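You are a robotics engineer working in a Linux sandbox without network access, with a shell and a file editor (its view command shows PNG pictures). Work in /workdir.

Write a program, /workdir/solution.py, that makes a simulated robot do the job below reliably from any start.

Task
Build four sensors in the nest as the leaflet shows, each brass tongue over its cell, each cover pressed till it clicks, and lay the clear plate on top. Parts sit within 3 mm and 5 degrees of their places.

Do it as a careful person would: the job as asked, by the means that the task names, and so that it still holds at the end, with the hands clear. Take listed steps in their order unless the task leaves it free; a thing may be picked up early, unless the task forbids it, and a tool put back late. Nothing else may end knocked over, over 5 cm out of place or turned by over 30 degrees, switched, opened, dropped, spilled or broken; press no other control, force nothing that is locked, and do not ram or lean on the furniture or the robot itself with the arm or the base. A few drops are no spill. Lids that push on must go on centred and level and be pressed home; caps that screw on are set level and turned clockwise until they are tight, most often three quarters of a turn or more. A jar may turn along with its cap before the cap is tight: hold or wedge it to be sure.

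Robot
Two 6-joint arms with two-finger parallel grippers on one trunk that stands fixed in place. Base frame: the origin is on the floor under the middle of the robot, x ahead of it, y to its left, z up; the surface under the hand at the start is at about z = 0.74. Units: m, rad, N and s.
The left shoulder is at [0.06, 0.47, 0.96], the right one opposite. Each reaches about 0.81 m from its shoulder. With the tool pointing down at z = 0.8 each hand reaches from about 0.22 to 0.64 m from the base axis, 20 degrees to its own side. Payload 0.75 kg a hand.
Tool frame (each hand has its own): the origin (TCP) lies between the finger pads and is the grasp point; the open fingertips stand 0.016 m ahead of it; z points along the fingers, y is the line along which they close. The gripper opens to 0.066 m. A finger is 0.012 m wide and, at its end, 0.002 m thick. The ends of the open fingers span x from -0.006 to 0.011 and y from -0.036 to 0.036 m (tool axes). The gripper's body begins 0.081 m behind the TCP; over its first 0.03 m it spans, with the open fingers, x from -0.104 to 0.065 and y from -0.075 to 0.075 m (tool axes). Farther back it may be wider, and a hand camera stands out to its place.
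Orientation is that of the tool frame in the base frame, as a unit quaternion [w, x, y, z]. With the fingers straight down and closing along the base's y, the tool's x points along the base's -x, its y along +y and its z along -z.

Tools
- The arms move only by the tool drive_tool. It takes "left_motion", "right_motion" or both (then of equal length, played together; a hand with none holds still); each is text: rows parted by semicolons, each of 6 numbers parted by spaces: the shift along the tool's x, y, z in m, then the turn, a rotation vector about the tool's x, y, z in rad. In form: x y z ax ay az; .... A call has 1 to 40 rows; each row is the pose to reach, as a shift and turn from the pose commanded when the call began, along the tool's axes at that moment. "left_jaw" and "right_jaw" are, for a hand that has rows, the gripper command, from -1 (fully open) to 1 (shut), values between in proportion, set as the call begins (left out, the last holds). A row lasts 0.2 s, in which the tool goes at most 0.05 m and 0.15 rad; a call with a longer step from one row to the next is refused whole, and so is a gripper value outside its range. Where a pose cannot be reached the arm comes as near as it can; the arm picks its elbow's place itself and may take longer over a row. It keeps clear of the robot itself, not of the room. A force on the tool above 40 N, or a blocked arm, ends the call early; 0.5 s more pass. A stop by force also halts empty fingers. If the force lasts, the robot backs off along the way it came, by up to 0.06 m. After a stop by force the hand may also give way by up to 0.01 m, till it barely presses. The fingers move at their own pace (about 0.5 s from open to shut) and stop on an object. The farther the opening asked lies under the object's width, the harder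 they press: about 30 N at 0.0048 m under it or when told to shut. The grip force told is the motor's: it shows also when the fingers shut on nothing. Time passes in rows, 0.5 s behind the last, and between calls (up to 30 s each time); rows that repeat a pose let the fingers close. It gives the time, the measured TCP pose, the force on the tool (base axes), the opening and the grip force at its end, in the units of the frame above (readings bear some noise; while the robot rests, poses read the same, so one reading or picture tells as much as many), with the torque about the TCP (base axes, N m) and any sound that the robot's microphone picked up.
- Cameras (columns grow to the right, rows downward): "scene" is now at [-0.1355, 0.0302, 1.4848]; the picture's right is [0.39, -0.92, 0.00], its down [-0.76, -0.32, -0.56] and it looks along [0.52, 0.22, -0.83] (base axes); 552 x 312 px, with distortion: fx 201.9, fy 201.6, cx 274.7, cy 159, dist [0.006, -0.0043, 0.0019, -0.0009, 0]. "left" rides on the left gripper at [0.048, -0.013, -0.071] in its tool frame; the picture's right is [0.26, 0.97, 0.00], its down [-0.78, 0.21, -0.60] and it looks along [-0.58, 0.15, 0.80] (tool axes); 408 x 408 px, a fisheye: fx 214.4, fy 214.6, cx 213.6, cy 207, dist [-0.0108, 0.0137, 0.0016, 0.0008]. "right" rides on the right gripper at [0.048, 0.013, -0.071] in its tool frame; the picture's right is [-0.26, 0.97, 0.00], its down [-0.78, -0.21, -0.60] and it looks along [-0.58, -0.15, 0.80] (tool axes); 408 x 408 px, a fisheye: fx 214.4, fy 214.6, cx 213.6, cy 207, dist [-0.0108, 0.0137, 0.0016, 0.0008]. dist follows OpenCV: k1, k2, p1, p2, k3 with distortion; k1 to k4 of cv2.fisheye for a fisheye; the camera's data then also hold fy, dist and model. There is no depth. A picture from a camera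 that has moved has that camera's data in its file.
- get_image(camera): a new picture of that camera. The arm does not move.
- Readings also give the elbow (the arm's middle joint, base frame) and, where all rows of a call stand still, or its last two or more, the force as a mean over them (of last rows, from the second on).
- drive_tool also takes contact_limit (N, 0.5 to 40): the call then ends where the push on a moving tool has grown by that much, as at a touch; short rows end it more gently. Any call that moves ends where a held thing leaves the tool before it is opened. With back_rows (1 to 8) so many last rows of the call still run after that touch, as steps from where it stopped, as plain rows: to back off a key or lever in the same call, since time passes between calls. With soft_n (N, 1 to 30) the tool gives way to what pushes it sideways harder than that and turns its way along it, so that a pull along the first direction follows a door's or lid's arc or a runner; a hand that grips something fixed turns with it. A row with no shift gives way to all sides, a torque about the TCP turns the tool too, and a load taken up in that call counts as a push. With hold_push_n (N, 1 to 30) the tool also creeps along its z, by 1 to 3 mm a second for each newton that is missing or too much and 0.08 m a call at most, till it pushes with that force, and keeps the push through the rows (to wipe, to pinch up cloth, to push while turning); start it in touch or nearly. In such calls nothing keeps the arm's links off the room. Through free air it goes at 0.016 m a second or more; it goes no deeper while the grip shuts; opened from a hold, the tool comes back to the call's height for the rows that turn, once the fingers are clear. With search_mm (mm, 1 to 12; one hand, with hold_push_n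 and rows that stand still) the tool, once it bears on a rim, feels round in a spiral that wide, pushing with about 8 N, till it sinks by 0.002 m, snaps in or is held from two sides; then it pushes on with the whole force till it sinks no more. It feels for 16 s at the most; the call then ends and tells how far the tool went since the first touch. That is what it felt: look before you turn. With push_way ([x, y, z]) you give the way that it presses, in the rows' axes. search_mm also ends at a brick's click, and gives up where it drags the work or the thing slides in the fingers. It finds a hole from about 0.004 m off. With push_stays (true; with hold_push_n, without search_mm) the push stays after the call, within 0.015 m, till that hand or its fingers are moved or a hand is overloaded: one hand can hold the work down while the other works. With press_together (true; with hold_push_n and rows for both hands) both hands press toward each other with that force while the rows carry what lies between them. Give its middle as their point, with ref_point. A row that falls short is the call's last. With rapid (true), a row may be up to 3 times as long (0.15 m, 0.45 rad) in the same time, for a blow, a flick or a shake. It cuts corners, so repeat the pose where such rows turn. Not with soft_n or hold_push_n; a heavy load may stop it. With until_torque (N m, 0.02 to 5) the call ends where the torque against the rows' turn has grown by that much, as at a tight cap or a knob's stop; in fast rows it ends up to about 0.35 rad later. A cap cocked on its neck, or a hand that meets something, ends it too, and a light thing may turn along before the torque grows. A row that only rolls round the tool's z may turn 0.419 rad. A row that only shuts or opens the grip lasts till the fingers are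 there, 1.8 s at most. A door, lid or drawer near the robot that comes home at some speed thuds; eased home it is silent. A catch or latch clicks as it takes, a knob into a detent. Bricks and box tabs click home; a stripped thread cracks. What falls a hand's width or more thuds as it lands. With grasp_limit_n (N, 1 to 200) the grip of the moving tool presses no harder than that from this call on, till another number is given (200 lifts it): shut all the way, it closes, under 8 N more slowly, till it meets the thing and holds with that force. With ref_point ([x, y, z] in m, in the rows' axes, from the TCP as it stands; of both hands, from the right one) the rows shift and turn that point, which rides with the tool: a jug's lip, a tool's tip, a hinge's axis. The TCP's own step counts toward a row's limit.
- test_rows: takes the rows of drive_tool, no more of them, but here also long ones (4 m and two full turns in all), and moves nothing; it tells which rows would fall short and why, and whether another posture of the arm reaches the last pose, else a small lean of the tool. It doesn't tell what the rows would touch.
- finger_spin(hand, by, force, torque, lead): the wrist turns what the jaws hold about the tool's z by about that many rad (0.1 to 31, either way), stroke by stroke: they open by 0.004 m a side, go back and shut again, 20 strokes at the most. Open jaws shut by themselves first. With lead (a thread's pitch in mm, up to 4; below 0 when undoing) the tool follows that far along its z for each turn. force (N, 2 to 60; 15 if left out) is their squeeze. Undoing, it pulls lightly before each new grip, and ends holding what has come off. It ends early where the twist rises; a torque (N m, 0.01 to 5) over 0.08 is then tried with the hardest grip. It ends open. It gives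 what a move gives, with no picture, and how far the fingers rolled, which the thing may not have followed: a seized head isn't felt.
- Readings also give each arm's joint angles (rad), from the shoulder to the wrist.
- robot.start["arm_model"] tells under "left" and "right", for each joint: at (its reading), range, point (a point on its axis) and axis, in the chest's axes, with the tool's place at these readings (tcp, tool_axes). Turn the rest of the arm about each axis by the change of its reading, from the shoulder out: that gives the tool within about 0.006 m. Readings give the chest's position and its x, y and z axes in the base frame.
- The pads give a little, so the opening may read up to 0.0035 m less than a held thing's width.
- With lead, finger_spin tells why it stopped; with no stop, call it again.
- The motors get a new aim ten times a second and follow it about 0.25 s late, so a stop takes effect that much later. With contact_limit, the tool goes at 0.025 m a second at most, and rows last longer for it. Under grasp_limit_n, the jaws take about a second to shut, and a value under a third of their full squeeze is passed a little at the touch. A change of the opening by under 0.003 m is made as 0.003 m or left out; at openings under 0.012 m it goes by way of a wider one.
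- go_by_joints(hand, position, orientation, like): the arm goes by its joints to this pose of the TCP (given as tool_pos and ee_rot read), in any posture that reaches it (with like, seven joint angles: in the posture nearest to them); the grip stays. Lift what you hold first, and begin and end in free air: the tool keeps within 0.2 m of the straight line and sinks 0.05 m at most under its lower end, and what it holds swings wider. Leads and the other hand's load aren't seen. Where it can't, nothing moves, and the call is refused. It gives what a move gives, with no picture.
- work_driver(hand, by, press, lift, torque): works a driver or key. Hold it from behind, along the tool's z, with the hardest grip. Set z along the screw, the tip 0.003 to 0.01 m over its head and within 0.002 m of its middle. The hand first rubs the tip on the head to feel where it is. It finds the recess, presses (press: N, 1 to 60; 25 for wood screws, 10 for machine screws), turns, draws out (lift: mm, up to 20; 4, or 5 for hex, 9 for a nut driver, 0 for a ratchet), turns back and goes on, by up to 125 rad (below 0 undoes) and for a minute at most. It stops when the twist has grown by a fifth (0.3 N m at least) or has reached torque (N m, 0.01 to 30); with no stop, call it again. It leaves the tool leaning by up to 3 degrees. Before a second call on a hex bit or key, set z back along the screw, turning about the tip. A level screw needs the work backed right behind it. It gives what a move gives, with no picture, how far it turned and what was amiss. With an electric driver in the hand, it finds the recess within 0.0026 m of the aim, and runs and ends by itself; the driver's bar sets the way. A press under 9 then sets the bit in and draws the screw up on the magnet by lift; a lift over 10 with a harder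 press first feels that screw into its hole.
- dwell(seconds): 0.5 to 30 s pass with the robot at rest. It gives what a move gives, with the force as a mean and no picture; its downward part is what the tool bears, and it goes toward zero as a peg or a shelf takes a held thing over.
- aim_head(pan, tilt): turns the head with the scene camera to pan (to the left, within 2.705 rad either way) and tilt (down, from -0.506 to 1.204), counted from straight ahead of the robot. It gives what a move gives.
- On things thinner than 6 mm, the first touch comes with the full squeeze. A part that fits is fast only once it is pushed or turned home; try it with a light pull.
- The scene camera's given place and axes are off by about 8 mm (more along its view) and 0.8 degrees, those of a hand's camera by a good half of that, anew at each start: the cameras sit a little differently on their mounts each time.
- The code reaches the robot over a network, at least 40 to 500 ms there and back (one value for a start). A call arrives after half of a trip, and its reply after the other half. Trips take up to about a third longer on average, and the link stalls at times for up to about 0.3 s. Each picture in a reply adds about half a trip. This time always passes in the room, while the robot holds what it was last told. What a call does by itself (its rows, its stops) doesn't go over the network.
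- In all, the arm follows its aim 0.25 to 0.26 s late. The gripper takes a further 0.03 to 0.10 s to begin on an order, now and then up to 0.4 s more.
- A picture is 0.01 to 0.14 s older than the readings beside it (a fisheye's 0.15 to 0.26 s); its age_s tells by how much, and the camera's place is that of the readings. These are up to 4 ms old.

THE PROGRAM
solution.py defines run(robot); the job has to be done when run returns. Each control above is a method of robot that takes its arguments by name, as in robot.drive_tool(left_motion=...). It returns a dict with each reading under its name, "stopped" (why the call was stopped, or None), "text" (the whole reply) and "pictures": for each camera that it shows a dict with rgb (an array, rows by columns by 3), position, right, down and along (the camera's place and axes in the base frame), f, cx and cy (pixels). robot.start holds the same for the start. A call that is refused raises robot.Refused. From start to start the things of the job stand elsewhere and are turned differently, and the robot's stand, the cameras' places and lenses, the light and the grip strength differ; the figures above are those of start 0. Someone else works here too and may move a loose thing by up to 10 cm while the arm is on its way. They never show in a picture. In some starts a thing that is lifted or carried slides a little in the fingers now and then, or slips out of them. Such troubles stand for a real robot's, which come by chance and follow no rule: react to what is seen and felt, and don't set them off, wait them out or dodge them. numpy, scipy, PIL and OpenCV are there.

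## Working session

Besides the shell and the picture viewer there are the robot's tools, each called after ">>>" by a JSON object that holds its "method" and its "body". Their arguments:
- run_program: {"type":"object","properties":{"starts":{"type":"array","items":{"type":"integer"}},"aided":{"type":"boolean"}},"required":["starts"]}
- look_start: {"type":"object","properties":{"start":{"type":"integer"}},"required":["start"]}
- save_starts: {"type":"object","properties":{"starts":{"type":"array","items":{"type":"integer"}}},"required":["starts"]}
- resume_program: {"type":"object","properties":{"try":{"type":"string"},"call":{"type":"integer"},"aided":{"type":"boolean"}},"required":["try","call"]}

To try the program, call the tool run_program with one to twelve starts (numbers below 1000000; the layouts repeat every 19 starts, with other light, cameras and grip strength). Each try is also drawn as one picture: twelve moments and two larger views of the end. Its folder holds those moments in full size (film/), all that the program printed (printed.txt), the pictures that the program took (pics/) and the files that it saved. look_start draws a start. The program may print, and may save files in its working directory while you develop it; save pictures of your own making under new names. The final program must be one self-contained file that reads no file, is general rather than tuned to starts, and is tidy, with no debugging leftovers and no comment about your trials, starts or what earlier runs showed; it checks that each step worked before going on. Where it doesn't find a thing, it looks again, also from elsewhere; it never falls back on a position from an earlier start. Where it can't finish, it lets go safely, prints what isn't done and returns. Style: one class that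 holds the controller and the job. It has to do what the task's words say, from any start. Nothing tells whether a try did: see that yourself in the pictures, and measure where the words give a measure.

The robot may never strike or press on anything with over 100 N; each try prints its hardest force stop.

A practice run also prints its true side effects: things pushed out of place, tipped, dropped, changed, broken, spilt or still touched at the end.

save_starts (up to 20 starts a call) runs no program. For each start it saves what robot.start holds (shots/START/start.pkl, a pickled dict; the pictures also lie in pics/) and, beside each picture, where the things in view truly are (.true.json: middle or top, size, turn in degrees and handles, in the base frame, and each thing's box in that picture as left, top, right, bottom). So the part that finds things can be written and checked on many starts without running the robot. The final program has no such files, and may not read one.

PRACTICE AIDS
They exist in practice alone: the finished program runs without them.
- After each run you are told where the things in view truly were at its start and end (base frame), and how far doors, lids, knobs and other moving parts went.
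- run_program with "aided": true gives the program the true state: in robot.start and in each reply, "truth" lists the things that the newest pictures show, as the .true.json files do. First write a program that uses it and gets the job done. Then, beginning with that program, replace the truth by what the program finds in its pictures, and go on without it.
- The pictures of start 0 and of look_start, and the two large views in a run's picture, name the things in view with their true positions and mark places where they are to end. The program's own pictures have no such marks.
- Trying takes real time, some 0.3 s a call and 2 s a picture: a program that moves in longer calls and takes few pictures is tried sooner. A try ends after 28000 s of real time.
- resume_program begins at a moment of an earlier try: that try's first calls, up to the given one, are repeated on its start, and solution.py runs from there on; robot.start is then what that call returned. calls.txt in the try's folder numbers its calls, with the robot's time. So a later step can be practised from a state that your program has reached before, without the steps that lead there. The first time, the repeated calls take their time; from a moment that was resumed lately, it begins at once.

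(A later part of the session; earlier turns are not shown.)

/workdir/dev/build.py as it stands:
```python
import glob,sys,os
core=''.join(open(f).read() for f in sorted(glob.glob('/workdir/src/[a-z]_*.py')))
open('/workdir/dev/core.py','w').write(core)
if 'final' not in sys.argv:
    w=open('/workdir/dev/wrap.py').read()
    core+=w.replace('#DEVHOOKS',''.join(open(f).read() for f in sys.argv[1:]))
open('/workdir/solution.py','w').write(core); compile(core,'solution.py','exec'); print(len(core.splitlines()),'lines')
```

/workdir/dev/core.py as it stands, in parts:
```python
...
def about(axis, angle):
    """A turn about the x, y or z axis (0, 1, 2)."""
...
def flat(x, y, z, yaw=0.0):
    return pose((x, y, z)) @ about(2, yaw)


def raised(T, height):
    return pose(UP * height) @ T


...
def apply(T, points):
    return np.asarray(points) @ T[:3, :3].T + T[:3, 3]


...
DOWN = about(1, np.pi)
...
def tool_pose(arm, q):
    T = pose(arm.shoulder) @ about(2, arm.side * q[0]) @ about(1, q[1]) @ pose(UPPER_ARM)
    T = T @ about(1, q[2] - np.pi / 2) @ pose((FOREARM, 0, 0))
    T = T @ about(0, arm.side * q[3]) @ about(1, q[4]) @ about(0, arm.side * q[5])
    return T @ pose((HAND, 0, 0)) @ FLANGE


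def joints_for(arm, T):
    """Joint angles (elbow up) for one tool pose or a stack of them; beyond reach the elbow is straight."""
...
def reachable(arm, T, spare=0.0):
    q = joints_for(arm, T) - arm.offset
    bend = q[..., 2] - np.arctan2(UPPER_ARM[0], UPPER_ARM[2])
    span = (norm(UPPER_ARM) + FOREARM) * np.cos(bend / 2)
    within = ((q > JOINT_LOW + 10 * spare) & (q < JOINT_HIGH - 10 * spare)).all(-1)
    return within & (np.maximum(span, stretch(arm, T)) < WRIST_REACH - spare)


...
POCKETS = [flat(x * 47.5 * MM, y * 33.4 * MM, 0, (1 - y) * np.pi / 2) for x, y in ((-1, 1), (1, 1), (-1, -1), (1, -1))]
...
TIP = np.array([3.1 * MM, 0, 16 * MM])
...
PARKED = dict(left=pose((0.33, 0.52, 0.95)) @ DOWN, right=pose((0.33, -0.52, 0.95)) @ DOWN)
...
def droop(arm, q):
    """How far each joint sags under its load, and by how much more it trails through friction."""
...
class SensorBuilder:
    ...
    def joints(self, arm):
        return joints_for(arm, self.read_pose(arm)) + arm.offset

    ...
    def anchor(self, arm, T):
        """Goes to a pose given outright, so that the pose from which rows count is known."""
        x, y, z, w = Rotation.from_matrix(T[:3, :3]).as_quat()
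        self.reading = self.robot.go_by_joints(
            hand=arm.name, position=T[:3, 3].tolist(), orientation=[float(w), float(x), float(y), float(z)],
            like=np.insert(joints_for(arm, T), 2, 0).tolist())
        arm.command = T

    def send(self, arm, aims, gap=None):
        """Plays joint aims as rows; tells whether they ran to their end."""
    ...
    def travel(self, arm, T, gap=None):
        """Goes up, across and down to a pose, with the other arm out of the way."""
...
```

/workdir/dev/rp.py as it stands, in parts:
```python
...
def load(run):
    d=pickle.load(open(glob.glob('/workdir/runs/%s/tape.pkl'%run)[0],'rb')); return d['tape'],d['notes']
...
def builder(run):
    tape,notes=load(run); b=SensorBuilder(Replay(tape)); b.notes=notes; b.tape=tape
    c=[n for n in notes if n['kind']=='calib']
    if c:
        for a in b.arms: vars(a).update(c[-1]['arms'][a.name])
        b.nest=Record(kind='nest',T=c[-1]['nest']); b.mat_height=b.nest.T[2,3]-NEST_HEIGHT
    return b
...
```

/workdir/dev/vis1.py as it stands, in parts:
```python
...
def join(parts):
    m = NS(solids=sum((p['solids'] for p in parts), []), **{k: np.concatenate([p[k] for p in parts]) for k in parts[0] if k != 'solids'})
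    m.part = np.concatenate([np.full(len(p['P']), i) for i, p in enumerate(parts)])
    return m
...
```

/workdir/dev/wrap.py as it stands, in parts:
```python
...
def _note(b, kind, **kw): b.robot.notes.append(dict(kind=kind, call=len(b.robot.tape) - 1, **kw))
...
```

```bash
cd /workdir/dev; cat > v4.py <<'EOF'
from rp import *
b=builder('009_start0')
np.set_printoptions(precision=1,suppress=True,linewidth=220,floatmode='fixed',sign=' ')
arm=b.arms[0]; f=lambda v:' '.join('%5.1f'%x for x in v)
M={n['call']:n for n in b.notes if n['kind']=='move'}
for pk,lo,hi in ((2,69,150),(0,170,236),(3,256,326)):
  ref=None
  for n in b.notes:
    if n['kind']=='fit' and n['what']=='nest' and lo<=n['view']<=hi:
        m=M[n['view']-1]; P=n['T']@POCKETS[pk]
        if ref is None: ref=P; out=np.arctan2(*(P[:3,3]-arm.shoulder)[1::-1]); R=about(2,out)[:3,:3]
        d=(P[:3,3]-ref[:3,3])@R; a=Rotation.from_matrix(P[:3,:3]@ref[:3,:3].T).as_rotvec()@R
        print(n['view'],'nest rad,tan,z',f(d*1e3),'rot',f(a*1e3),'| cmd-q',f((m['cmd']-m['q'])*1e3),'down' if m['n']>2 else '')
  print()
EOF
python3 v4.py
```

```text
69 nest rad,tan,z   0.0   0.0   0.0 rot   0.0   0.0   0.0 | cmd-q  -0.9 -12.7   3.5  -1.8  -6.7   9.6 down
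71 nest rad,tan,z  -0.2  -0.3  -0.0 rot  -2.0  -1.1  -0.2 | cmd-q   6.1  -3.4 -12.7  -3.6   5.9   5.5 
85 nest rad,tan,z   0.1  -0.3  -0.7 rot   0.8  -1.2   0.5 | cmd-q  -1.3   4.0  -7.2   0.9 -10.7   2.0 down
87 nest rad,tan,z   0.2  -0.5   0.1 rot  -0.5  -2.3   1.2 | cmd-q   0.0 -45.4  -8.5  -0.5  -5.9  -2.5 
101 nest rad,tan,z   0.1  -0.5  -0.4 rot   0.2  -0.4   0.9 | cmd-q  -3.0   2.0 -12.7  -0.8  -0.7   2.1 down
103 nest rad,tan,z   0.4  -0.4  -0.1 rot  -0.6  -1.0   1.1 | cmd-q  -3.0 -34.2 -17.5  -1.1   8.4  -0.2 
116 nest rad,tan,z  -0.1  -0.1  -0.1 rot   0.1  -0.6   0.5 | cmd-q  -1.5  -3.3  -1.6  -1.6 -10.0   2.6 down
118 nest rad,tan,z   0.3  -0.2  -0.1 rot  -1.9  -0.8  -0.8 | cmd-q  -1.5 -45.9  -9.5  -0.7  -5.8  -1.5 
132 nest rad,tan,z   0.2   0.1  -0.2 rot   0.4  -2.5  -1.0 | cmd-q  -3.3   5.8 -15.0  -2.0   2.9   5.5 down
134 nest rad,tan,z   0.2  -0.3  -0.2 rot   0.3  -0.5   1.2 | cmd-q  -4.0 -38.6 -11.3  -3.2   1.6  -0.9 
137 nest rad,tan,z   0.1  -0.6  -0.2 rot   0.5  -1.5   0.7 | cmd-q  -4.8   6.9 -15.7  -1.0   4.4   0.2 down
139 nest rad,tan,z   0.5  -0.5  -0.0 rot  -1.0  -2.6  -0.4 | cmd-q  -3.3 -35.8 -20.8  -2.3   4.1  -3.0 
149 nest rad,tan,z  -0.0  -0.2  -0.4 rot  -1.1  -1.4  -0.3 | cmd-q  -2.6   8.1  -5.7  -2.5 -11.9   1.8 down

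170 nest rad,tan,z   0.0   0.0   0.0 rot   0.0   0.0   0.0 | cmd-q   7.3  -9.1   0.1  -0.7 -10.2   0.9 down
172 nest rad,tan,z  -0.1  -0.2   0.2 rot  -1.7   2.3  -4.8 | cmd-q  11.4 -22.8  -7.4  -5.9  -2.9  10.8 
177 nest rad,tan,z   0.0   0.5   0.1 rot  -4.8  -2.7  -4.9 | cmd-q   6.2  -3.1  -1.4   2.2 -15.0  -0.6 down
179 nest rad,tan,z  -0.2  -0.3   0.1 rot   0.4  -0.5  -5.9 | cmd-q   4.9 -38.4  -7.6   2.4  -1.9   5.1 down
182 nest rad,tan,z   0.1   0.3   0.3 rot  -4.7  -5.5  -4.2 | cmd-q   4.8  -4.6   5.3   5.4 -12.6  -6.7 down
184 nest rad,tan,z   0.2   0.2   0.7 rot  -6.7  -5.8  -4.9 | cmd-q   5.9 -40.4 -13.3  -1.0  -4.6   5.1 down
198 nest rad,tan,z  -0.0   0.1   0.8 rot  -6.0  -4.7  -6.9 | cmd-q  -0.1  -4.2  -2.9   5.1  -8.8  -3.7 down
200 nest rad,tan,z   0.2  -0.3   0.3 rot  -5.3  -4.3  -7.5 | cmd-q   0.4 -38.2 -20.1  -3.0   3.5  11.2 down
210 nest rad,tan,z   0.0   0.3   0.3 rot  -6.4  -5.5  -5.0 | cmd-q   3.7  -0.8  -1.4  -0.8  -9.1   2.7 down
212 nest rad,tan,z   0.1   0.2   0.5 rot  -5.9  -5.0  -4.6 | cmd-q   0.6 -38.4 -16.3   0.1   7.3   7.7 down
219 nest rad,tan,z  -0.0  -0.0   0.2 rot  -6.4  -5.2  -5.4 | cmd-q   1.1  -0.1  -7.4   1.2  -3.9  -0.6 down
221 nest rad,tan,z   0.2   0.1   0.5 rot  -4.8  -5.6  -4.4 | cmd-q   0.9 -45.6  -7.0   1.4  -7.6   4.9 down
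235 nest rad,tan,z   0.2   0.3   0.2 rot  -5.2  -4.2  -5.8 | cmd-q   2.6   0.9  -7.4   0.5   2.0   2.4 down

256 nest rad,tan,z   0.0   0.0   0.0 rot   0.0   0.0   0.0 | cmd-q   6.6  -4.2 -12.7   1.0   1.8   0.0 down
258 nest rad,tan,z  -0.2  -0.0  -0.1 rot   0.3   1.5   0.0 | cmd-q  -3.2  -4.4 -26.0   5.4  -0.4   3.2 
270 nest rad,tan,z   0.0   0.2  -0.2 rot  -2.0  -0.3  -0.6 | cmd-q   0.8   9.2  -6.5  -2.0 -12.3  -5.8 down
272 nest rad,tan,z   0.4  -0.2   0.8 rot  -2.0  -0.8  -2.2 | cmd-q   0.0 -39.8 -14.6  -1.9  -7.3   7.4 
280 nest rad,tan,z  -0.1  -0.0  -0.1 rot  -2.3   0.7  -0.6 | cmd-q   0.5  -0.3  -0.7  -0.2 -13.9  -5.8 down
282 nest rad,tan,z   0.2  -0.3   0.4 rot  -0.9   0.0  -2.2 | cmd-q  -0.3 -39.7 -16.1   3.6  -2.3   7.8 down
287 nest rad,tan,z  -0.1   0.1  -0.0 rot  -1.2   1.7  -2.5 | cmd-q   1.2   2.6  -8.1  -0.9  -8.2  -0.9 down
289 nest rad,tan,z  -0.0  -0.2   0.2 rot  -1.5  -0.7  -1.3 | cmd-q   0.4 -43.3 -13.8   1.6  -3.5   7.9 down
300 nest rad,tan,z  -0.2  -0.2  -0.5 rot  -1.9   1.2  -1.3 | cmd-q  -0.3   0.6   0.6   1.7 -11.9  -8.2 down
302 nest rad,tan,z   0.0  -0.3   0.2 rot  -1.0  -0.9  -1.9 | cmd-q  -0.8 -39.5 -11.9   0.0   2.2   1.8 
313 nest rad,tan,z  -0.2  -0.0  -0.2 rot  -1.6   1.4  -3.0 | cmd-q   3.5  -3.8   4.6  -0.1 -14.8  -1.5 down
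315 nest rad,tan,z  -0.0  -0.3   0.2 rot  -2.0   1.4  -2.7 | cmd-q   2.7 -46.2  -7.9   2.4  -4.3   2.6 down
325 nest rad,tan,z  -0.4  -0.0   0.1 rot   0.3   0.4  -2.8 | cmd-q   1.4  -2.0   1.9   3.8 -10.6  -0.1 down
```

```bash
cd /workdir; cat > dev/x_descent.py <<'EOF'
    def run(s):
        rng = np.random.default_rng(1); data = []
        for arm in s.arms: s.anchor(arm, PARKED[arm.name])
        arm = s.arms[0]
        for pk, (x, y, lean, twist) in enumerate(((0.42, 0.06, 0.1, 0.8), (0.42, 0.28, 0.0, -0.5), (0.53, 0.0, 0.62, 0.3))):
            out = np.arctan2(y - .47, x - .06); T = flat(x, y, 0.85, out) @ about(1, -lean) @ about(2, twist) @ DOWN
            assert reachable(arm, raised(T, .02))
            s.travel(arm, raised(T, .02))
            for rep in range(16):
                rows = (1, 5)[rep % 2]; shake = rep >= 8; extra = np.zeros(6)
                for k in range(9):
                    q = joints_for(arm, raised(T, .02 - .0025 * k))
                    if shake and k: extra = extra * .7 + rng.normal(0, 1, 6) * (0, 0, 0, .004, .004, .006)
                    aim = q - droop(arm, q)[0] + extra; a0 = joints_for(arm, arm.command)
                    s.send(arm, [a0 + (aim - a0) * (i + 1) / rows for i in range(rows)] + [aim])
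                    data.append(dict(pk=pk, rep=rep, k=k, rows=rows, goal=q, cmd=aim, extra=extra.copy(), q=s.joints(arm)))
        _note(s, 'descent', data=data)
EOF
python3 dev/build.py dev/x_descent.py
```

```text
1455 lines
```

>>> {"method": "run_program", "body": {"starts": [0,5,7,9], "aided": true}}

```text
start 0: the program ran to its end; ended at 621 s after 437 calls; force stops 0; side effects: none; picture: runs/010_start0/film.png
truly, at the start (base frame, m): sensor nest middle [0.457, 0.038, 0.779], turned -88.0 degrees; sensor shell middle [0.347, 0.238, 0.763], turned -92.0 degrees; button cell middle [0.437, -0.138, 0.761], turned -88.0 degrees; radio module middle [0.394, -0.13, 0.755], turned 93.0 degrees; sensor shell middle [0.322, 0.389, 0.763], turned 139.0 degrees; button cell middle [0.439, -0.196, 0.761], turned -88.0 degrees; radio module middle [0.298, 0.075, 0.755], turned -21.0 degrees; sensor shell middle [0.452, 0.243, 0.763], turned -86.0 degrees; button cell middle [0.44, -0.254, 0.761], turned -88.0 degrees; radio module middle [0.334, -0.077, 0.755], turned 4.0 degrees; sensor shell middle [0.447, 0.388, 0.763], turned 90.0 degrees; button cell middle [0.442, -0.312, 0.761], turned -88.0 degrees; radio module middle [0.461, -0.352, 0.755], turned -172.0 degrees; weight plate middle [0.56, 0.31, 0.776], turned -88.0 degrees; snap cover middle [0.513, -0.134, 0.757], turned -48.0 degrees; snap cover middle [0.516, -0.276, 0.757], turned -88.0 degrees
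truly, at the end (base frame, m): sensor nest middle [0.457, 0.038, 0.779], turned -88.0 degrees; sensor shell middle [0.347, 0.238, 0.763], turned -92.0 degrees; button cell middle [0.437, -0.138, 0.761], turned -88.0 degrees; radio module middle [0.394, -0.13, 0.755], turned 93.0 degrees; sensor shell middle [0.322, 0.389, 0.763], turned 139.0 degrees; button cell middle [0.439, -0.196, 0.761], turned -88.0 degrees; radio module middle [0.298, 0.075, 0.755], turned -21.0 degrees; sensor shell middle [0.452, 0.243, 0.763], turned -86.0 degrees; button cell middle [0.44, -0.254, 0.761], turned -88.0 degrees; radio module middle [0.334, -0.077, 0.755], turned 4.0 degrees; sensor shell middle [0.447, 0.388, 0.763], turned 90.0 degrees; button cell middle [0.442, -0.312, 0.761], turned -88.0 degrees; radio module middle [0.461, -0.352, 0.755], turned -172.0 degrees; weight plate middle [0.56, 0.31, 0.776], turned -88.0 degrees; snap cover middle [0.513, -0.134, 0.757], turned -48.0 degrees; snap cover middle [0.516, -0.276, 0.757], turned -88.0 degrees
real 174 s cpu 2

start 5: the program ran to its end; ended at 658 s after 437 calls; force stops 0; side effects: none; picture: runs/010_start5/film.png
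truly, at the start (base frame, m): sensor nest middle [0.458, 0.002, 0.779], turned -88.0 degrees; sensor shell middle [0.346, 0.201, 0.763], turned -92.0 degrees; button cell middle [0.441, -0.174, 0.761], turned -88.0 degrees; radio module middle [0.315, -0.336, 0.755], turned 8.0 degrees; sensor shell middle [0.34, 0.322, 0.763], turned 39.0 degrees; button cell middle [0.443, -0.232, 0.761], turned -88.0 degrees; radio module middle [0.578, -0.162, 0.755], turned -129.0 degrees; sensor shell middle [0.45, 0.207, 0.763], turned -86.0 degrees; button cell middle [0.445, -0.29, 0.761], turned -88.0 degrees; radio module middle [0.394, -0.338, 0.755], turned -164.0 degrees; sensor shell middle [0.457, 0.338, 0.763], turned -177.0 degrees; button cell middle [0.448, -0.348, 0.761], turned -88.0 degrees; radio module middle [0.309, -0.224, 0.755], turned 105.0 degrees; weight plate middle [0.557, 0.276, 0.776], turned -88.0 degrees; snap cover middle [0.319, -0.031, 0.757], turned -122.0 degrees; snap cover middle [0.521, -0.311, 0.757], turned -88.0 degrees
truly, at the end (base frame, m): sensor nest middle [0.458, 0.002, 0.779], turned -88.0 degrees; sensor shell middle [0.346, 0.201, 0.763], turned -92.0 degrees; button cell middle [0.441, -0.174, 0.761], turned -88.0 degrees; radio module middle [0.315, -0.336, 0.755], turned 8.0 degrees; sensor shell middle [0.34, 0.322, 0.763], turned 39.0 degrees; button cell middle [0.443, -0.232, 0.761], turned -88.0 degrees; radio module middle [0.578, -0.162, 0.755], turned -129.0 degrees; sensor shell middle [0.45, 0.207, 0.763], turned -86.0 degrees; button cell middle [0.445, -0.29, 0.761], turned -88.0 degrees; radio module middle [0.394, -0.338, 0.755], turned -164.0 degrees; sensor shell middle [0.457, 0.338, 0.763],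 turned -177.0 degrees; button cell middle [0.448, -0.348, 0.761], turned -88.0 degrees; radio module middle [0.309, -0.224, 0.755], turned 105.0 degrees; weight plate middle [0.557, 0.276, 0.776], turned -88.0 degrees; snap cover middle [0.319, -0.031, 0.757], turned -122.0 degrees; snap cover middle [0.521, -0.311, 0.757], turned -88.0 degrees
real 185 s cpu 2

start 7: the program ran to its end; ended at 643 s after 437 calls; force stops 0; side effects: none; picture: runs/010_start7/film.png
truly, at the start (base frame, m): sensor nest middle [0.445, 0.029, 0.779], turned 14.0 degrees; sensor shell middle [0.364, 0.247, 0.763], turned -95.0 degrees; button cell middle [0.44, -0.132, 0.761], turned -91.0 degrees; radio module middle [0.291, -0.162, 0.749], turned -88.0 degrees; sensor shell middle [0.344, 0.349, 0.763], turned 99.0 degrees; button cell middle [0.439, -0.19, 0.761], turned -91.0 degrees; radio module middle [0.317, -0.226, 0.755], turned 112.0 degrees; sensor shell middle [0.467, 0.313, 0.763], turned -66.0 degrees; button cell middle [0.439, -0.248, 0.761], turned -91.0 degrees; radio module middle [0.389, -0.336, 0.755], turned 93.0 degrees; sensor shell middle [0.474, 0.453, 0.76], turned 63.0 degrees; button cell middle [0.438, -0.306, 0.761], turned -91.0 degrees; radio module middle [0.298, -0.292, 0.755], turned -49.0 degrees; weight plate middle [0.579, 0.312, 0.776], turned -91.0 degrees; snap cover middle [0.51, -0.13, 0.757], turned 24.0 degrees; snap cover middle [0.514, -0.273, 0.757], turned -91.0 degrees
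truly, at the end (base frame, m): sensor nest middle [0.445, 0.029, 0.779], turned 14.0 degrees; sensor shell middle [0.364, 0.247, 0.763], turned -95.0 degrees; button cell middle [0.44, -0.132, 0.761], turned -91.0 degrees; radio module middle [0.291, -0.162, 0.749], turned -88.0 degrees; sensor shell middle [0.344, 0.349, 0.763], turned 99.0 degrees; button cell middle [0.439, -0.19, 0.761], turned -91.0 degrees; radio module middle [0.317, -0.226, 0.755], turned 112.0 degrees; sensor shell middle [0.467, 0.313, 0.763], turned -66.0 degrees; button cell middle [0.439, -0.248, 0.761], turned -91.0 degrees; radio module middle [0.389, -0.336, 0.755], turned 93.0 degrees; sensor shell middle [0.474, 0.453, 0.76], turned 63.0 degrees; button cell middle [0.438, -0.306, 0.761], turned -91.0 degrees; radio module middle [0.298, -0.292, 0.755], turned -49.0 degrees; weight plate middle [0.579, 0.312, 0.776], turned -91.0 degrees; snap cover middle [0.51, -0.13, 0.757], turned 24.0 degrees; snap cover middle [0.514, -0.273, 0.757], turned -91.0 degrees
real 180 s cpu 2

start 9: the program ran to its end; ended at 651 s after 437 calls; force stops 0; side effects: none; picture: runs/010_start9/film.png
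truly, at the start (base frame, m): sensor nest middle [0.397, -0.091, 0.779], turned 177.0 degrees; sensor shell middle [0.354, 0.106, 0.763], turned 74.0 degrees; button cell middle [0.431, -0.222, 0.761], turned -88.0 degrees; radio module middle [0.301, -0.26, 0.755], turned -37.0 degrees; sensor shell middle [0.335, 0.264, 0.763], turned -89.0 degrees; button cell middle [0.433, -0.28, 0.761], turned -88.0 degrees; radio module middle [0.575, -0.17, 0.755], turned -146.0 degrees; sensor shell middle [0.444, 0.215, 0.763], turned 79.0 degrees; button cell middle [0.435, -0.338, 0.761], turned -88.0 degrees; radio module middle [0.525, -0.23, 0.755], turned 71.0 degrees; sensor shell middle [0.342, 0.376, 0.753], turned 12.0 degrees; button cell middle [0.437, -0.396, 0.761], turned -88.0 degrees; radio module middle [0.368, -0.419, 0.755], turned 133.0 degrees; weight plate middle [0.551, 0.227, 0.776], turned -88.0 degrees; snap cover middle [0.303, -0.351, 0.757], turned -86.0 degrees; snap cover middle [0.511, -0.36, 0.757], turned -88.0 degrees
truly, at the end (base frame, m): sensor nest middle [0.397, -0.091, 0.779], turned 177.0 degrees; sensor shell middle [0.354, 0.106, 0.763], turned 74.0 degrees; button cell middle [0.431, -0.222, 0.761], turned -88.0 degrees; radio module middle [0.301, -0.26, 0.755], turned -37.0 degrees; sensor shell middle [0.335, 0.264, 0.763], turned -89.0 degrees; button cell middle [0.433, -0.28, 0.761], turned -88.0 degrees; radio module middle [0.575, -0.17, 0.755], turned -146.0 degrees; sensor shell middle [0.444, 0.215, 0.763], turned 79.0 degrees; button cell middle [0.435, -0.338, 0.761], turned -88.0 degrees; radio module middle [0.525, -0.23, 0.755], turned 71.0 degrees; sensor shell middle [0.342, 0.376, 0.753], turned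 12.0 degrees; button cell middle [0.437, -0.396, 0.761], turned -88.0 degrees; radio module middle [0.368, -0.419, 0.755], turned 133.0 degrees; weight plate middle [0.551, 0.227, 0.776], turned -88.0 degrees; snap cover middle [0.303, -0.351, 0.757], turned -86.0 degrees; snap cover middle [0.511, -0.36, 0.757], turned -88.0 degrees
real 181 s cpu 2
```

```bash
cd /workdir/dev; cat > v5.py <<'EOF'
from rp import *
f=lambda v:' '.join('%5.1f'%x for x in v)
arm=Record(side=-1,shoulder=np.array([.06,.47,.96]),offset=np.zeros(6))
D={}
for st in (0,5,7,9):
    D[st]=[n for n in load('010_start%d'%st)[1] if n['kind']=='descent'][0]['data']
    for d in D[st]:
        G=tool_pose(arm,d['goal']+d['extra']); P=tool_pose(arm,d['q']); R=about(2,-d['goal'][0])[:3,:3]
        d['e']=np.r_[(apply(P,TIP)-apply(G,TIP))@R,Rotation.from_matrix(P[:3,:3]@G[:3,:3].T).as_rotvec()[2]]*1e3
        d['lag']=(d['cmd']-d['q'])*1e3
if __name__=='__main__':
  for pk in range(3):
    for rows in (1,5):
        E=np.array([[[d['e'] for d in D[st] if d['pk']==pk and d['rep']==rep] for rep in range(8) if (1,5)[rep%2]==rows] for st in D])
        L=np.array([[[d['lag'] for d in D[st] if d['pk']==pk and d['rep']==rep] for rep in range(8) if (1,5)[rep%2]==rows] for st in D])
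        print('posture',pk,'rows',rows)
        for i,nm in enumerate(('rad','tan','z','yaw')):
            X=E[...,i]; r=X[:,:,3:]-X[:,:,3:].mean((1,2),keepdims=True)
            print('  %3s mean'%nm,f(X.mean((0,1))),'| per start',f(X[:,:,3:].mean((1,2))),'| sd %.2f ac %.2f'%(r.std(),(r[...,1:]*r[...,:-1]).mean()/r.var()))
        print('  lag k0',f(L[:,:,0].mean((0,1))),'k>3',f(L[:,:,3:].mean((0,1,2))),'sd',f((L[:,:,3:]-L[:,:,3:].mean((1,2),keepdims=True)).std((0,1,2))))
EOF
python3 v5.py
```

```text
posture 0 rows 1
  rad mean  -2.9  -2.1  -0.8   0.2   1.2   1.6   2.3   2.6   2.7 | per start   1.9   1.7   1.1   2.3 | sd 1.22 ac 0.62
  tan mean  -0.8  -0.8  -0.7  -0.7  -0.7  -0.7  -0.7  -0.7  -0.6 | per start  -0.5  -0.1  -0.9  -1.2 | sd 0.65 ac 0.97
    z mean  -6.3  -3.5  -0.9   1.4   3.6   5.1   7.0   8.2   9.1 | per start   6.0   5.0   5.6   6.3 | sd 3.08 ac 0.65
  yaw mean  -1.2  -1.2  -1.2  -1.6  -1.5  -1.3  -1.0  -0.5  -0.4 | per start  -0.2   0.1  -0.8  -3.1 | sd 1.81 ac 0.89
  lag k0  -1.6 -30.0 -18.1   0.3   1.7  -0.5 k>3  -1.3 -14.0  -7.1   0.2  -0.8  -0.4 sd   1.3   5.1   3.6   0.8   2.3   1.6
posture 0 rows 5
  rad mean  -4.2  -2.8  -1.2   0.1   1.0   1.3   1.6   2.1   2.3 | per start   1.3   1.5   1.3   1.6 | sd 0.90 ac 0.54
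  tan mean  -0.6  -0.5  -0.5  -0.5  -0.5  -0.4  -0.5  -0.4  -0.5 | per start  -0.4  -0.1  -0.6  -0.8 | sd 0.34 ac 0.94
    z mean  -8.6  -5.0  -2.0   0.6   3.0   4.5   6.1   7.6   8.8 | per start   5.0   5.0   5.4   5.0 | sd 2.83 ac 0.57
  yaw mean  -0.3  -0.1  -0.7  -1.3  -0.7  -0.3  -0.4   0.0   0.0 | per start  -0.2   0.9   0.5  -2.9 | sd 1.32 ac 0.81
  lag k0  -1.2 -31.7 -22.9   0.4   3.2  -1.0 k>3  -1.0 -14.2  -8.8   0.4   0.2  -0.7 sd   0.8   5.2   3.1   1.0   2.3   1.4
posture 1 rows 1
  rad mean  -3.5  -2.6  -1.1   0.4   1.5   2.4   2.8   3.1   3.2 | per start   2.5   1.9   2.2   2.3 | sd 1.23 ac 0.58
  tan mean   0.8   0.8   0.8   0.8   0.8   0.8   0.8   0.8   0.8 | per start   0.5   0.7   1.3   0.6 | sd 0.35 ac 0.90
    z mean  -4.7  -2.0   0.5   2.6   4.5   5.9   6.1   6.4   6.3 | per start   5.6   4.9   5.4   5.4 | sd 1.60 ac 0.46
  yaw mean   2.1   1.9   1.9   2.0   1.9   1.9   1.6   1.8   1.6 | per start   3.5   0.2   0.7   2.9 | sd 0.65 ac 0.70
  lag k0   2.9 -22.1 -19.9  -1.7   5.9   1.6 k>3   2.7  -4.7  -7.7  -1.7   2.4   1.8 sd   0.8   3.3   3.3   0.9   2.8   1.0
posture 1 rows 5
  rad mean  -4.4  -3.1  -1.4   0.2   1.5   2.5   2.8   2.9   3.1 | per start   2.2   2.2   2.2   2.1 | sd 1.18 ac 0.47
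  tan mean   0.8   0.8   0.8   0.8   0.7   0.7   0.8   0.7   0.7 | per start   0.6   0.7   1.0   0.7 | sd 0.22 ac 0.67
    z mean  -6.3  -3.2  -0.5   2.0   4.3   6.0   6.4   6.4   6.5 | per start   5.4   5.1   5.3   5.3 | sd 1.78 ac 0.46
  yaw mean   1.7   1.6   1.9   1.8   1.8   1.7   1.7   1.7   1.8 | per start   3.8   0.2   0.7   2.4 | sd 0.78 ac 0.75
  lag k0   2.8 -24.8 -21.6  -1.8   6.0   2.0 k>3   2.6  -5.0  -7.5  -1.7   1.9   1.8 sd   0.6   2.9   3.2   0.9   2.6   1.0
posture 2 rows 1
  rad mean  -2.6  -2.3  -1.4  -0.4   0.2   0.9   1.7   2.0   2.5 | per start   1.4   1.2   1.1   1.0 | sd 1.39 ac 0.71
  tan mean  -0.1  -0.1  -0.1  -0.1  -0.1  -0.1  -0.2  -0.2  -0.2 | per start  -0.4   0.0  -0.3   0.1 | sd 0.36 ac 0.93
    z mean  -4.3  -1.4   1.8   4.9   7.7  10.3  13.1  14.9  16.8 | per start  12.2  11.6  10.8  10.6 | sd 4.69 ac 0.67
  yaw mean  -3.0  -2.7  -3.1  -3.1  -3.0  -2.7  -2.8  -3.3  -3.0 | per start  -3.0  -2.2  -2.9  -3.8 | sd 1.07 ac 0.34
  lag k0   0.5 -26.6 -20.3  -3.2  -1.8   5.4 k>3   0.4  -8.2 -11.0  -3.4  -6.1   5.5 sd   0.7   5.7   4.7   2.6   3.4   2.2
posture 2 rows 5
  rad mean  -3.3  -2.5  -1.4  -0.5   0.3   0.8   1.3   1.8   2.2 | per start   1.1   0.8   0.6   1.2 | sd 1.00 ac 0.56
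  tan mean  -0.1  -0.1  -0.1  -0.1  -0.2  -0.1  -0.2  -0.2  -0.2 | per start  -0.4  -0.0  -0.1  -0.2 | sd 0.35 ac 0.92
    z mean  -6.0  -2.2   1.4   4.6   7.5  10.2  12.7  14.6  16.4 | per start  11.6  11.1   9.7  11.6 | sd 4.18 ac 0.62
  yaw mean  -3.3  -3.3  -3.5  -3.1  -3.5  -3.2  -3.4  -3.4  -3.0 | per start  -2.7  -2.4  -3.5  -4.4 | sd 0.86 ac 0.24
  lag k0   0.5 -27.7 -22.9  -3.4  -1.1   5.8 k>3   0.3  -8.1 -11.8  -2.9  -6.1   5.5 sd   0.8   5.9   2.9   2.3   3.1   2.1
```

```bash
cd /workdir/dev; cat > v6.py <<'EOF'
from v5 import *
for pk in range(3):
    for rows in (1,5):
        E=np.array([[[d['e'] for d in D[st] if d['pk']==pk and d['rep']==rep] for rep in range(2,8) if (1,5)[rep%2]==rows] for st in D])
        R=E-E.mean(1,keepdims=True)
        print(pk,rows,'sd by k: rad',f(R[...,0].std((0,1))*1.22),' z',f(R[...,2].std((0,1))*1.22))
    for rep in (4,5):
      for d in D[5]:
        if d['pk']==pk and d['rep']==rep: print('   ',d['k'],'lag',f(d['lag']),'| dgoal',f((d['goal']-g0)*1e3) if d['k'] else '','| e',f(d['e'])); g0=d['goal']
    q=d['goal']; print('droop',f(droop(Record(**vars(arm),held=None),q)[0]*1e3),f(droop(Record(**vars(arm),held=None),q)[1]*1e3),q)
EOF
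python3 v6.py
```

```text
0 1 sd by k: rad   0.9   0.8   1.1   0.9   0.6   0.5   0.7   0.6   0.7  z   1.2   1.1   1.1   0.9   0.5   0.7   1.1   1.1   0.7
0 5 sd by k: rad   0.5   0.7   0.5   0.3   0.5   0.5   0.6   0.5   0.6  z   0.7   0.5   0.4   0.5   0.5   0.7   0.7   0.5   0.6
    0 lag  -0.4 -33.7 -15.1   0.5  -2.1  -0.8 | dgoal  | e  -3.2  -0.1  -7.5   0.2
    1 lag  -0.7 -29.5 -10.6   0.8  -5.1  -1.2 | dgoal   0.0   2.8   3.6  -0.0  -6.4   0.0 | e  -2.0  -0.3  -3.9   0.2
    2 lag   0.7 -27.2  -6.3  -2.0  -3.1   1.2 | dgoal   0.0   2.9   3.5  -0.0  -6.3   0.0 | e  -0.1  -0.0  -1.3   0.1
    3 lag  -0.4 -23.8  -8.6  -0.2   0.1  -0.5 | dgoal   0.0   2.9   3.4  -0.0  -6.3  -0.0 | e   0.3  -0.3  -0.1   0.1
    4 lag  -0.9 -21.5  -4.3   1.4  -5.2  -1.6 | dgoal   0.0   3.0   3.3  -0.0  -6.3   0.0 | e   0.8  -0.2   2.4   0.2
    5 lag  -1.0 -17.6  -8.0   1.6  -2.5  -1.7 | dgoal   0.0   3.0   3.2  -0.0  -6.2  -0.0 | e   0.7  -0.2   3.4   0.2
    6 lag  -0.4 -14.1  -9.9   0.3   0.1  -2.6 | dgoal   0.0   3.1   3.1  -0.0  -6.2   0.0 | e   1.1  -0.2   4.8   2.2
    7 lag  -0.5 -10.8 -11.9   0.4   1.7  -2.8 | dgoal   0.0   3.1   3.0  -0.0  -6.1   0.0 | e   1.2  -0.2   6.0   2.2
    8 lag  -0.0  -7.8 -13.7  -1.1   2.0  -1.8 | dgoal   0.0   3.2   2.9  -0.0  -6.1   0.0 | e   1.1  -0.2   7.1   2.1
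    0 lag   0.3 -31.6 -22.5  -1.0   1.8  -1.6 | dgoal  | e  -4.3  -0.1  -8.5   2.1
    1 lag  -0.9 -28.7 -17.6   0.8  -1.8  -3.4 | dgoal   0.0   2.8   3.6  -0.0  -6.4   0.0 | e  -3.3  -0.3  -5.5   2.2
    2 lag   0.1 -23.4 -17.0  -0.5   2.3   0.1 | dgoal   0.0   2.9   3.5  -0.0  -6.3   0.0 | e  -1.7  -0.0  -2.4   0.2
    3 lag  -0.5 -21.5 -10.7  -0.2  -0.1  -0.5 | dgoal   0.0   2.9   3.4  -0.0  -6.3  -0.0 | e  -0.1  -0.3   0.5   0.1
    4 lag  -0.8 -19.8  -6.4   1.7  -1.9  -3.6 | dgoal   0.0   3.0   3.3  -0.0  -6.3   0.0 | e   1.0  -0.1   2.7   2.2
    5 lag  -0.3 -16.4  -5.9   0.1  -4.4  -2.5 | dgoal   0.0   3.0   3.2  -0.0  -6.2  -0.0 | e   1.0  -0.2   4.7   2.1
    6 lag   0.1 -12.9  -4.8  -1.3  -4.6  -1.6 | dgoal   0.0   3.1   3.1  -0.0  -6.2   0.0 | e   1.7  -0.2   6.9   2.1
    7 lag   0.2  -9.7  -8.4  -1.0   1.4  -1.6 | dgoal   0.0   3.1   3.0  -0.0  -6.1   0.0 | e   2.3  -0.1   7.7   2.1
    8 lag  -0.2  -7.3  -8.4  -0.9   1.9  -2.0 | dgoal   0.0   3.2   2.9  -0.0  -6.1   0.0 | e   2.7  -0.3   9.0   2.1
droop  -0.0  25.8  11.1  -0.0   1.2  -0.0   4.0  15.9   7.0   2.0   2.0   5.0 [0.7854 0.8556 1.0524 0.     0.6136 0.3   ]
1 1 sd by k: rad   0.7   0.8   0.6   0.9   0.9   0.8   0.6   0.4   0.4  z   0.6   0.6   0.6   0.6   0.5   0.4   0.3   0.3   0.3
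1 5 sd by k: rad   0.5   0.4   0.4   0.6   0.2   0.5   0.5   0.4   0.4  z   0.4   0.5   0.5   0.5   0.4   0.6   0.5   0.7   0.5
    0 lag   2.6 -27.3 -20.0  -2.2   9.3   3.6 | dgoal  | e  -3.4   0.7  -6.9   0.2
    1 lag   1.2 -22.7 -16.2   0.1   5.0   0.9 | dgoal   0.0   4.3   3.0   0.0  -7.2   0.0 | e  -2.4   0.5  -4.1   0.2
    2 lag   1.4 -17.1 -14.9   0.0   6.1   1.2 | dgoal   0.0   4.3   2.9   0.0  -7.2   0.0 | e  -1.1   0.6  -1.5   0.2
    3 lag   1.7 -14.5 -10.9  -0.1   7.5   1.6 | dgoal   0.0   4.4   2.8   0.0  -7.2   0.0 | e   1.0   0.7   0.6   0.2
    4 lag   1.5  -9.4  -9.5  -0.1   5.1   1.4 | dgoal   0.0   4.4   2.8   0.0  -7.2   0.0 | e   1.6   0.6   3.0   0.2
    5 lag   1.6  -4.6  -8.5  -0.2   5.4   1.5 | dgoal   0.0   4.5   2.7   0.0  -7.2   0.0 | e   2.6   0.6   5.2   0.2
    6 lag   1.9  -0.4 -13.7  -0.2   8.4   1.9 | dgoal   0.0   4.5   2.6   0.0  -7.2   0.0 | e   1.7   0.7   5.5   0.2
    7 lag   0.8   0.9 -10.3  -0.2   3.7   0.8 | dgoal   0.0   4.6   2.5   0.0  -7.1   0.0 | e   2.2   0.3   6.9   0.2
    8 lag   1.8  -0.9  -9.7  -0.2   7.0   1.7 | dgoal   0.0   4.6   2.5   0.0  -7.1   0.0 | e   2.9   0.7   6.3   0.2
    0 lag   2.4 -24.3 -21.9  -2.2   8.3   3.4 | dgoal  | e  -4.0   0.6  -6.2   0.2
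    1 lag   1.6 -19.5 -18.6   0.1   6.2   3.1 | dgoal   0.0   4.3   3.0   0.0  -7.2   0.0 | e  -2.7   0.7  -3.4  -1.6
    2 lag   1.4 -14.6 -15.8  -0.0   6.5   1.2 | dgoal   0.0   4.3   2.9   0.0  -7.2   0.0 | e  -1.1   0.6  -0.7   0.2
    3 lag   1.7 -10.0 -12.5  -0.1   2.6   1.5 | dgoal   0.0   4.4   2.8   0.0  -7.2   0.0 | e  -0.1   0.7   2.0   0.2
    4 lag   1.4  -6.5  -9.5  -0.2   6.2   1.3 | dgoal   0.0   4.4   2.8   0.0  -7.2   0.0 | e   2.1   0.5   4.2   0.2
    5 lag   1.5  -2.1  -7.4  -0.2   1.8   1.4 | dgoal   0.0   4.5   2.7   0.0  -7.2   0.0 | e   2.5   0.6   6.5   0.2
    6 lag   2.2  -1.7  -8.0  -0.2   4.0   2.1 | dgoal   0.0   4.5   2.6   0.0  -7.2   0.0 | e   2.8   0.9   6.4   0.2
    7 lag   1.5  -3.7  -8.8  -0.2   4.8   1.4 | dgoal   0.0   4.6   2.5   0.0  -7.1   0.0 | e   2.5   0.6   5.5   0.2
    8 lag   2.0  -3.2  -7.9  -0.2   3.5   1.9 | dgoal   0.0   4.6   2.5   0.0  -7.1   0.0 | e   2.6   0.8   5.9   0.2
droop  -0.0  25.8  11.1  -0.0   1.2  -0.0   4.0  15.9   7.0   2.0   2.0   5.0 [0.7854 0.8556 1.0524 0.     0.6136 0.3   ]
2 1 sd by k: rad   0.6   0.6   0.7   0.9   0.9   0.7   0.7   0.5   0.5  z   1.3   1.2   1.3   1.4   1.3   1.3   1.3   1.2   1.2
2 5 sd by k: rad   0.3   0.4   0.4   0.2   0.3   0.3   0.3   0.6   0.8  z   0.8   0.9   0.8   0.7   0.9   1.2   1.1   1.5   1.2
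    0 lag   0.7 -26.7 -19.7  -3.9  -4.2   6.6 | dgoal  | e  -2.9  -0.0  -4.4  -3.5
    1 lag   0.2 -23.2 -16.9  -0.9  -8.6   2.2 | dgoal   0.0   3.2   2.6   0.0  -5.8   0.0 | e  -2.6  -0.0  -1.5  -1.4
    2 lag   0.8 -19.1 -15.6  -3.9  -8.2   5.1 | dgoal   0.0   3.2   2.5   0.0  -5.8   0.0 | e  -1.7   0.0   1.9  -2.2
    3 lag  -0.2 -16.1 -12.4   0.7  -6.3   1.9 | dgoal   0.0   3.3   2.4   0.0  -5.7  -0.0 | e  -0.2  -0.1   5.4  -2.0
    4 lag   0.8 -12.7 -11.0  -2.8  -5.2   5.5 | dgoal   0.0   3.3   2.3   0.0  -5.7   0.0 | e   0.8   0.2   8.4  -2.8
    5 lag   1.1  -9.6  -8.5  -4.4  -7.6   7.4 | dgoal   0.0   3.4   2.2   0.0  -5.6  -0.0 | e   1.4   0.2  11.2  -3.5
    6 lag   0.5  -6.8  -5.2  -2.3  -9.3   3.4 | dgoal   0.0   3.5   2.1   0.0  -5.6   0.0 | e   2.3   0.1  14.2  -1.5
    7 lag   0.3  -3.9  -2.2  -0.7 -13.0   2.8 | dgoal   0.0   3.5   2.0   0.0  -5.5  -0.0 | e   2.8   0.1  16.9  -1.7
    8 lag   0.6  -2.8  -2.0  -2.1 -11.7   3.8 | dgoal   0.0   3.6   1.9   0.0  -5.5   0.0 | e   3.3   0.1  18.0  -1.9
    0 lag   0.2 -27.6 -23.5  -2.4  -2.1   5.2 | dgoal  | e  -3.6  -0.2  -6.3  -3.3
    1 lag   0.1 -24.5 -19.2  -0.7  -7.8   4.1 | dgoal   0.0   3.2   2.6   0.0  -5.8   0.0 | e  -3.2   0.0  -3.2  -3.0
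    2 lag   0.7 -20.5 -15.6  -3.6  -9.5   6.9 | dgoal   0.0   3.2   2.5   0.0  -5.8   0.0 | e  -2.1  -0.0   0.7  -3.9
    3 lag   0.2 -15.6 -15.4  -0.2  -8.0   2.8 | dgoal   0.0   3.3   2.4   0.0  -5.7  -0.0 | e  -1.2   0.1   4.3  -2.1
    4 lag   0.3 -14.2 -10.0  -2.8  -9.0   5.0 | dgoal   0.0   3.3   2.3   0.0  -5.7   0.0 | e   0.2  -0.2   7.3  -2.9
    5 lag   0.4 -10.2 -11.9  -2.4  -6.8   4.9 | dgoal   0.0   3.4   2.2   0.0  -5.6  -0.0 | e   0.6  -0.0   9.5  -2.8
    6 lag   0.1  -7.0 -10.7  -0.7  -9.0   4.1 | dgoal   0.0   3.5   2.1   0.0  -5.6   0.0 | e   0.9   0.0  11.9  -3.0
    7 lag   0.4  -3.7  -8.8  -2.1 -11.5   5.2 | dgoal   0.0   3.5   2.0   0.0  -5.5  -0.0 | e   1.3  -0.0  14.5  -3.2
    8 lag   0.1  -0.1  -9.4  -0.4  -9.5   2.4 | dgoal   0.0   3.6   1.9   0.0  -5.5   0.0 | e   2.0   0.0  16.9  -1.7
droop  -0.0  25.8  11.1  -0.0   1.2  -0.0   4.0  15.9   7.0   2.0   2.0   5.0 [0.7854 0.8556 1.0524 0.     0.6136 0.3   ]
```

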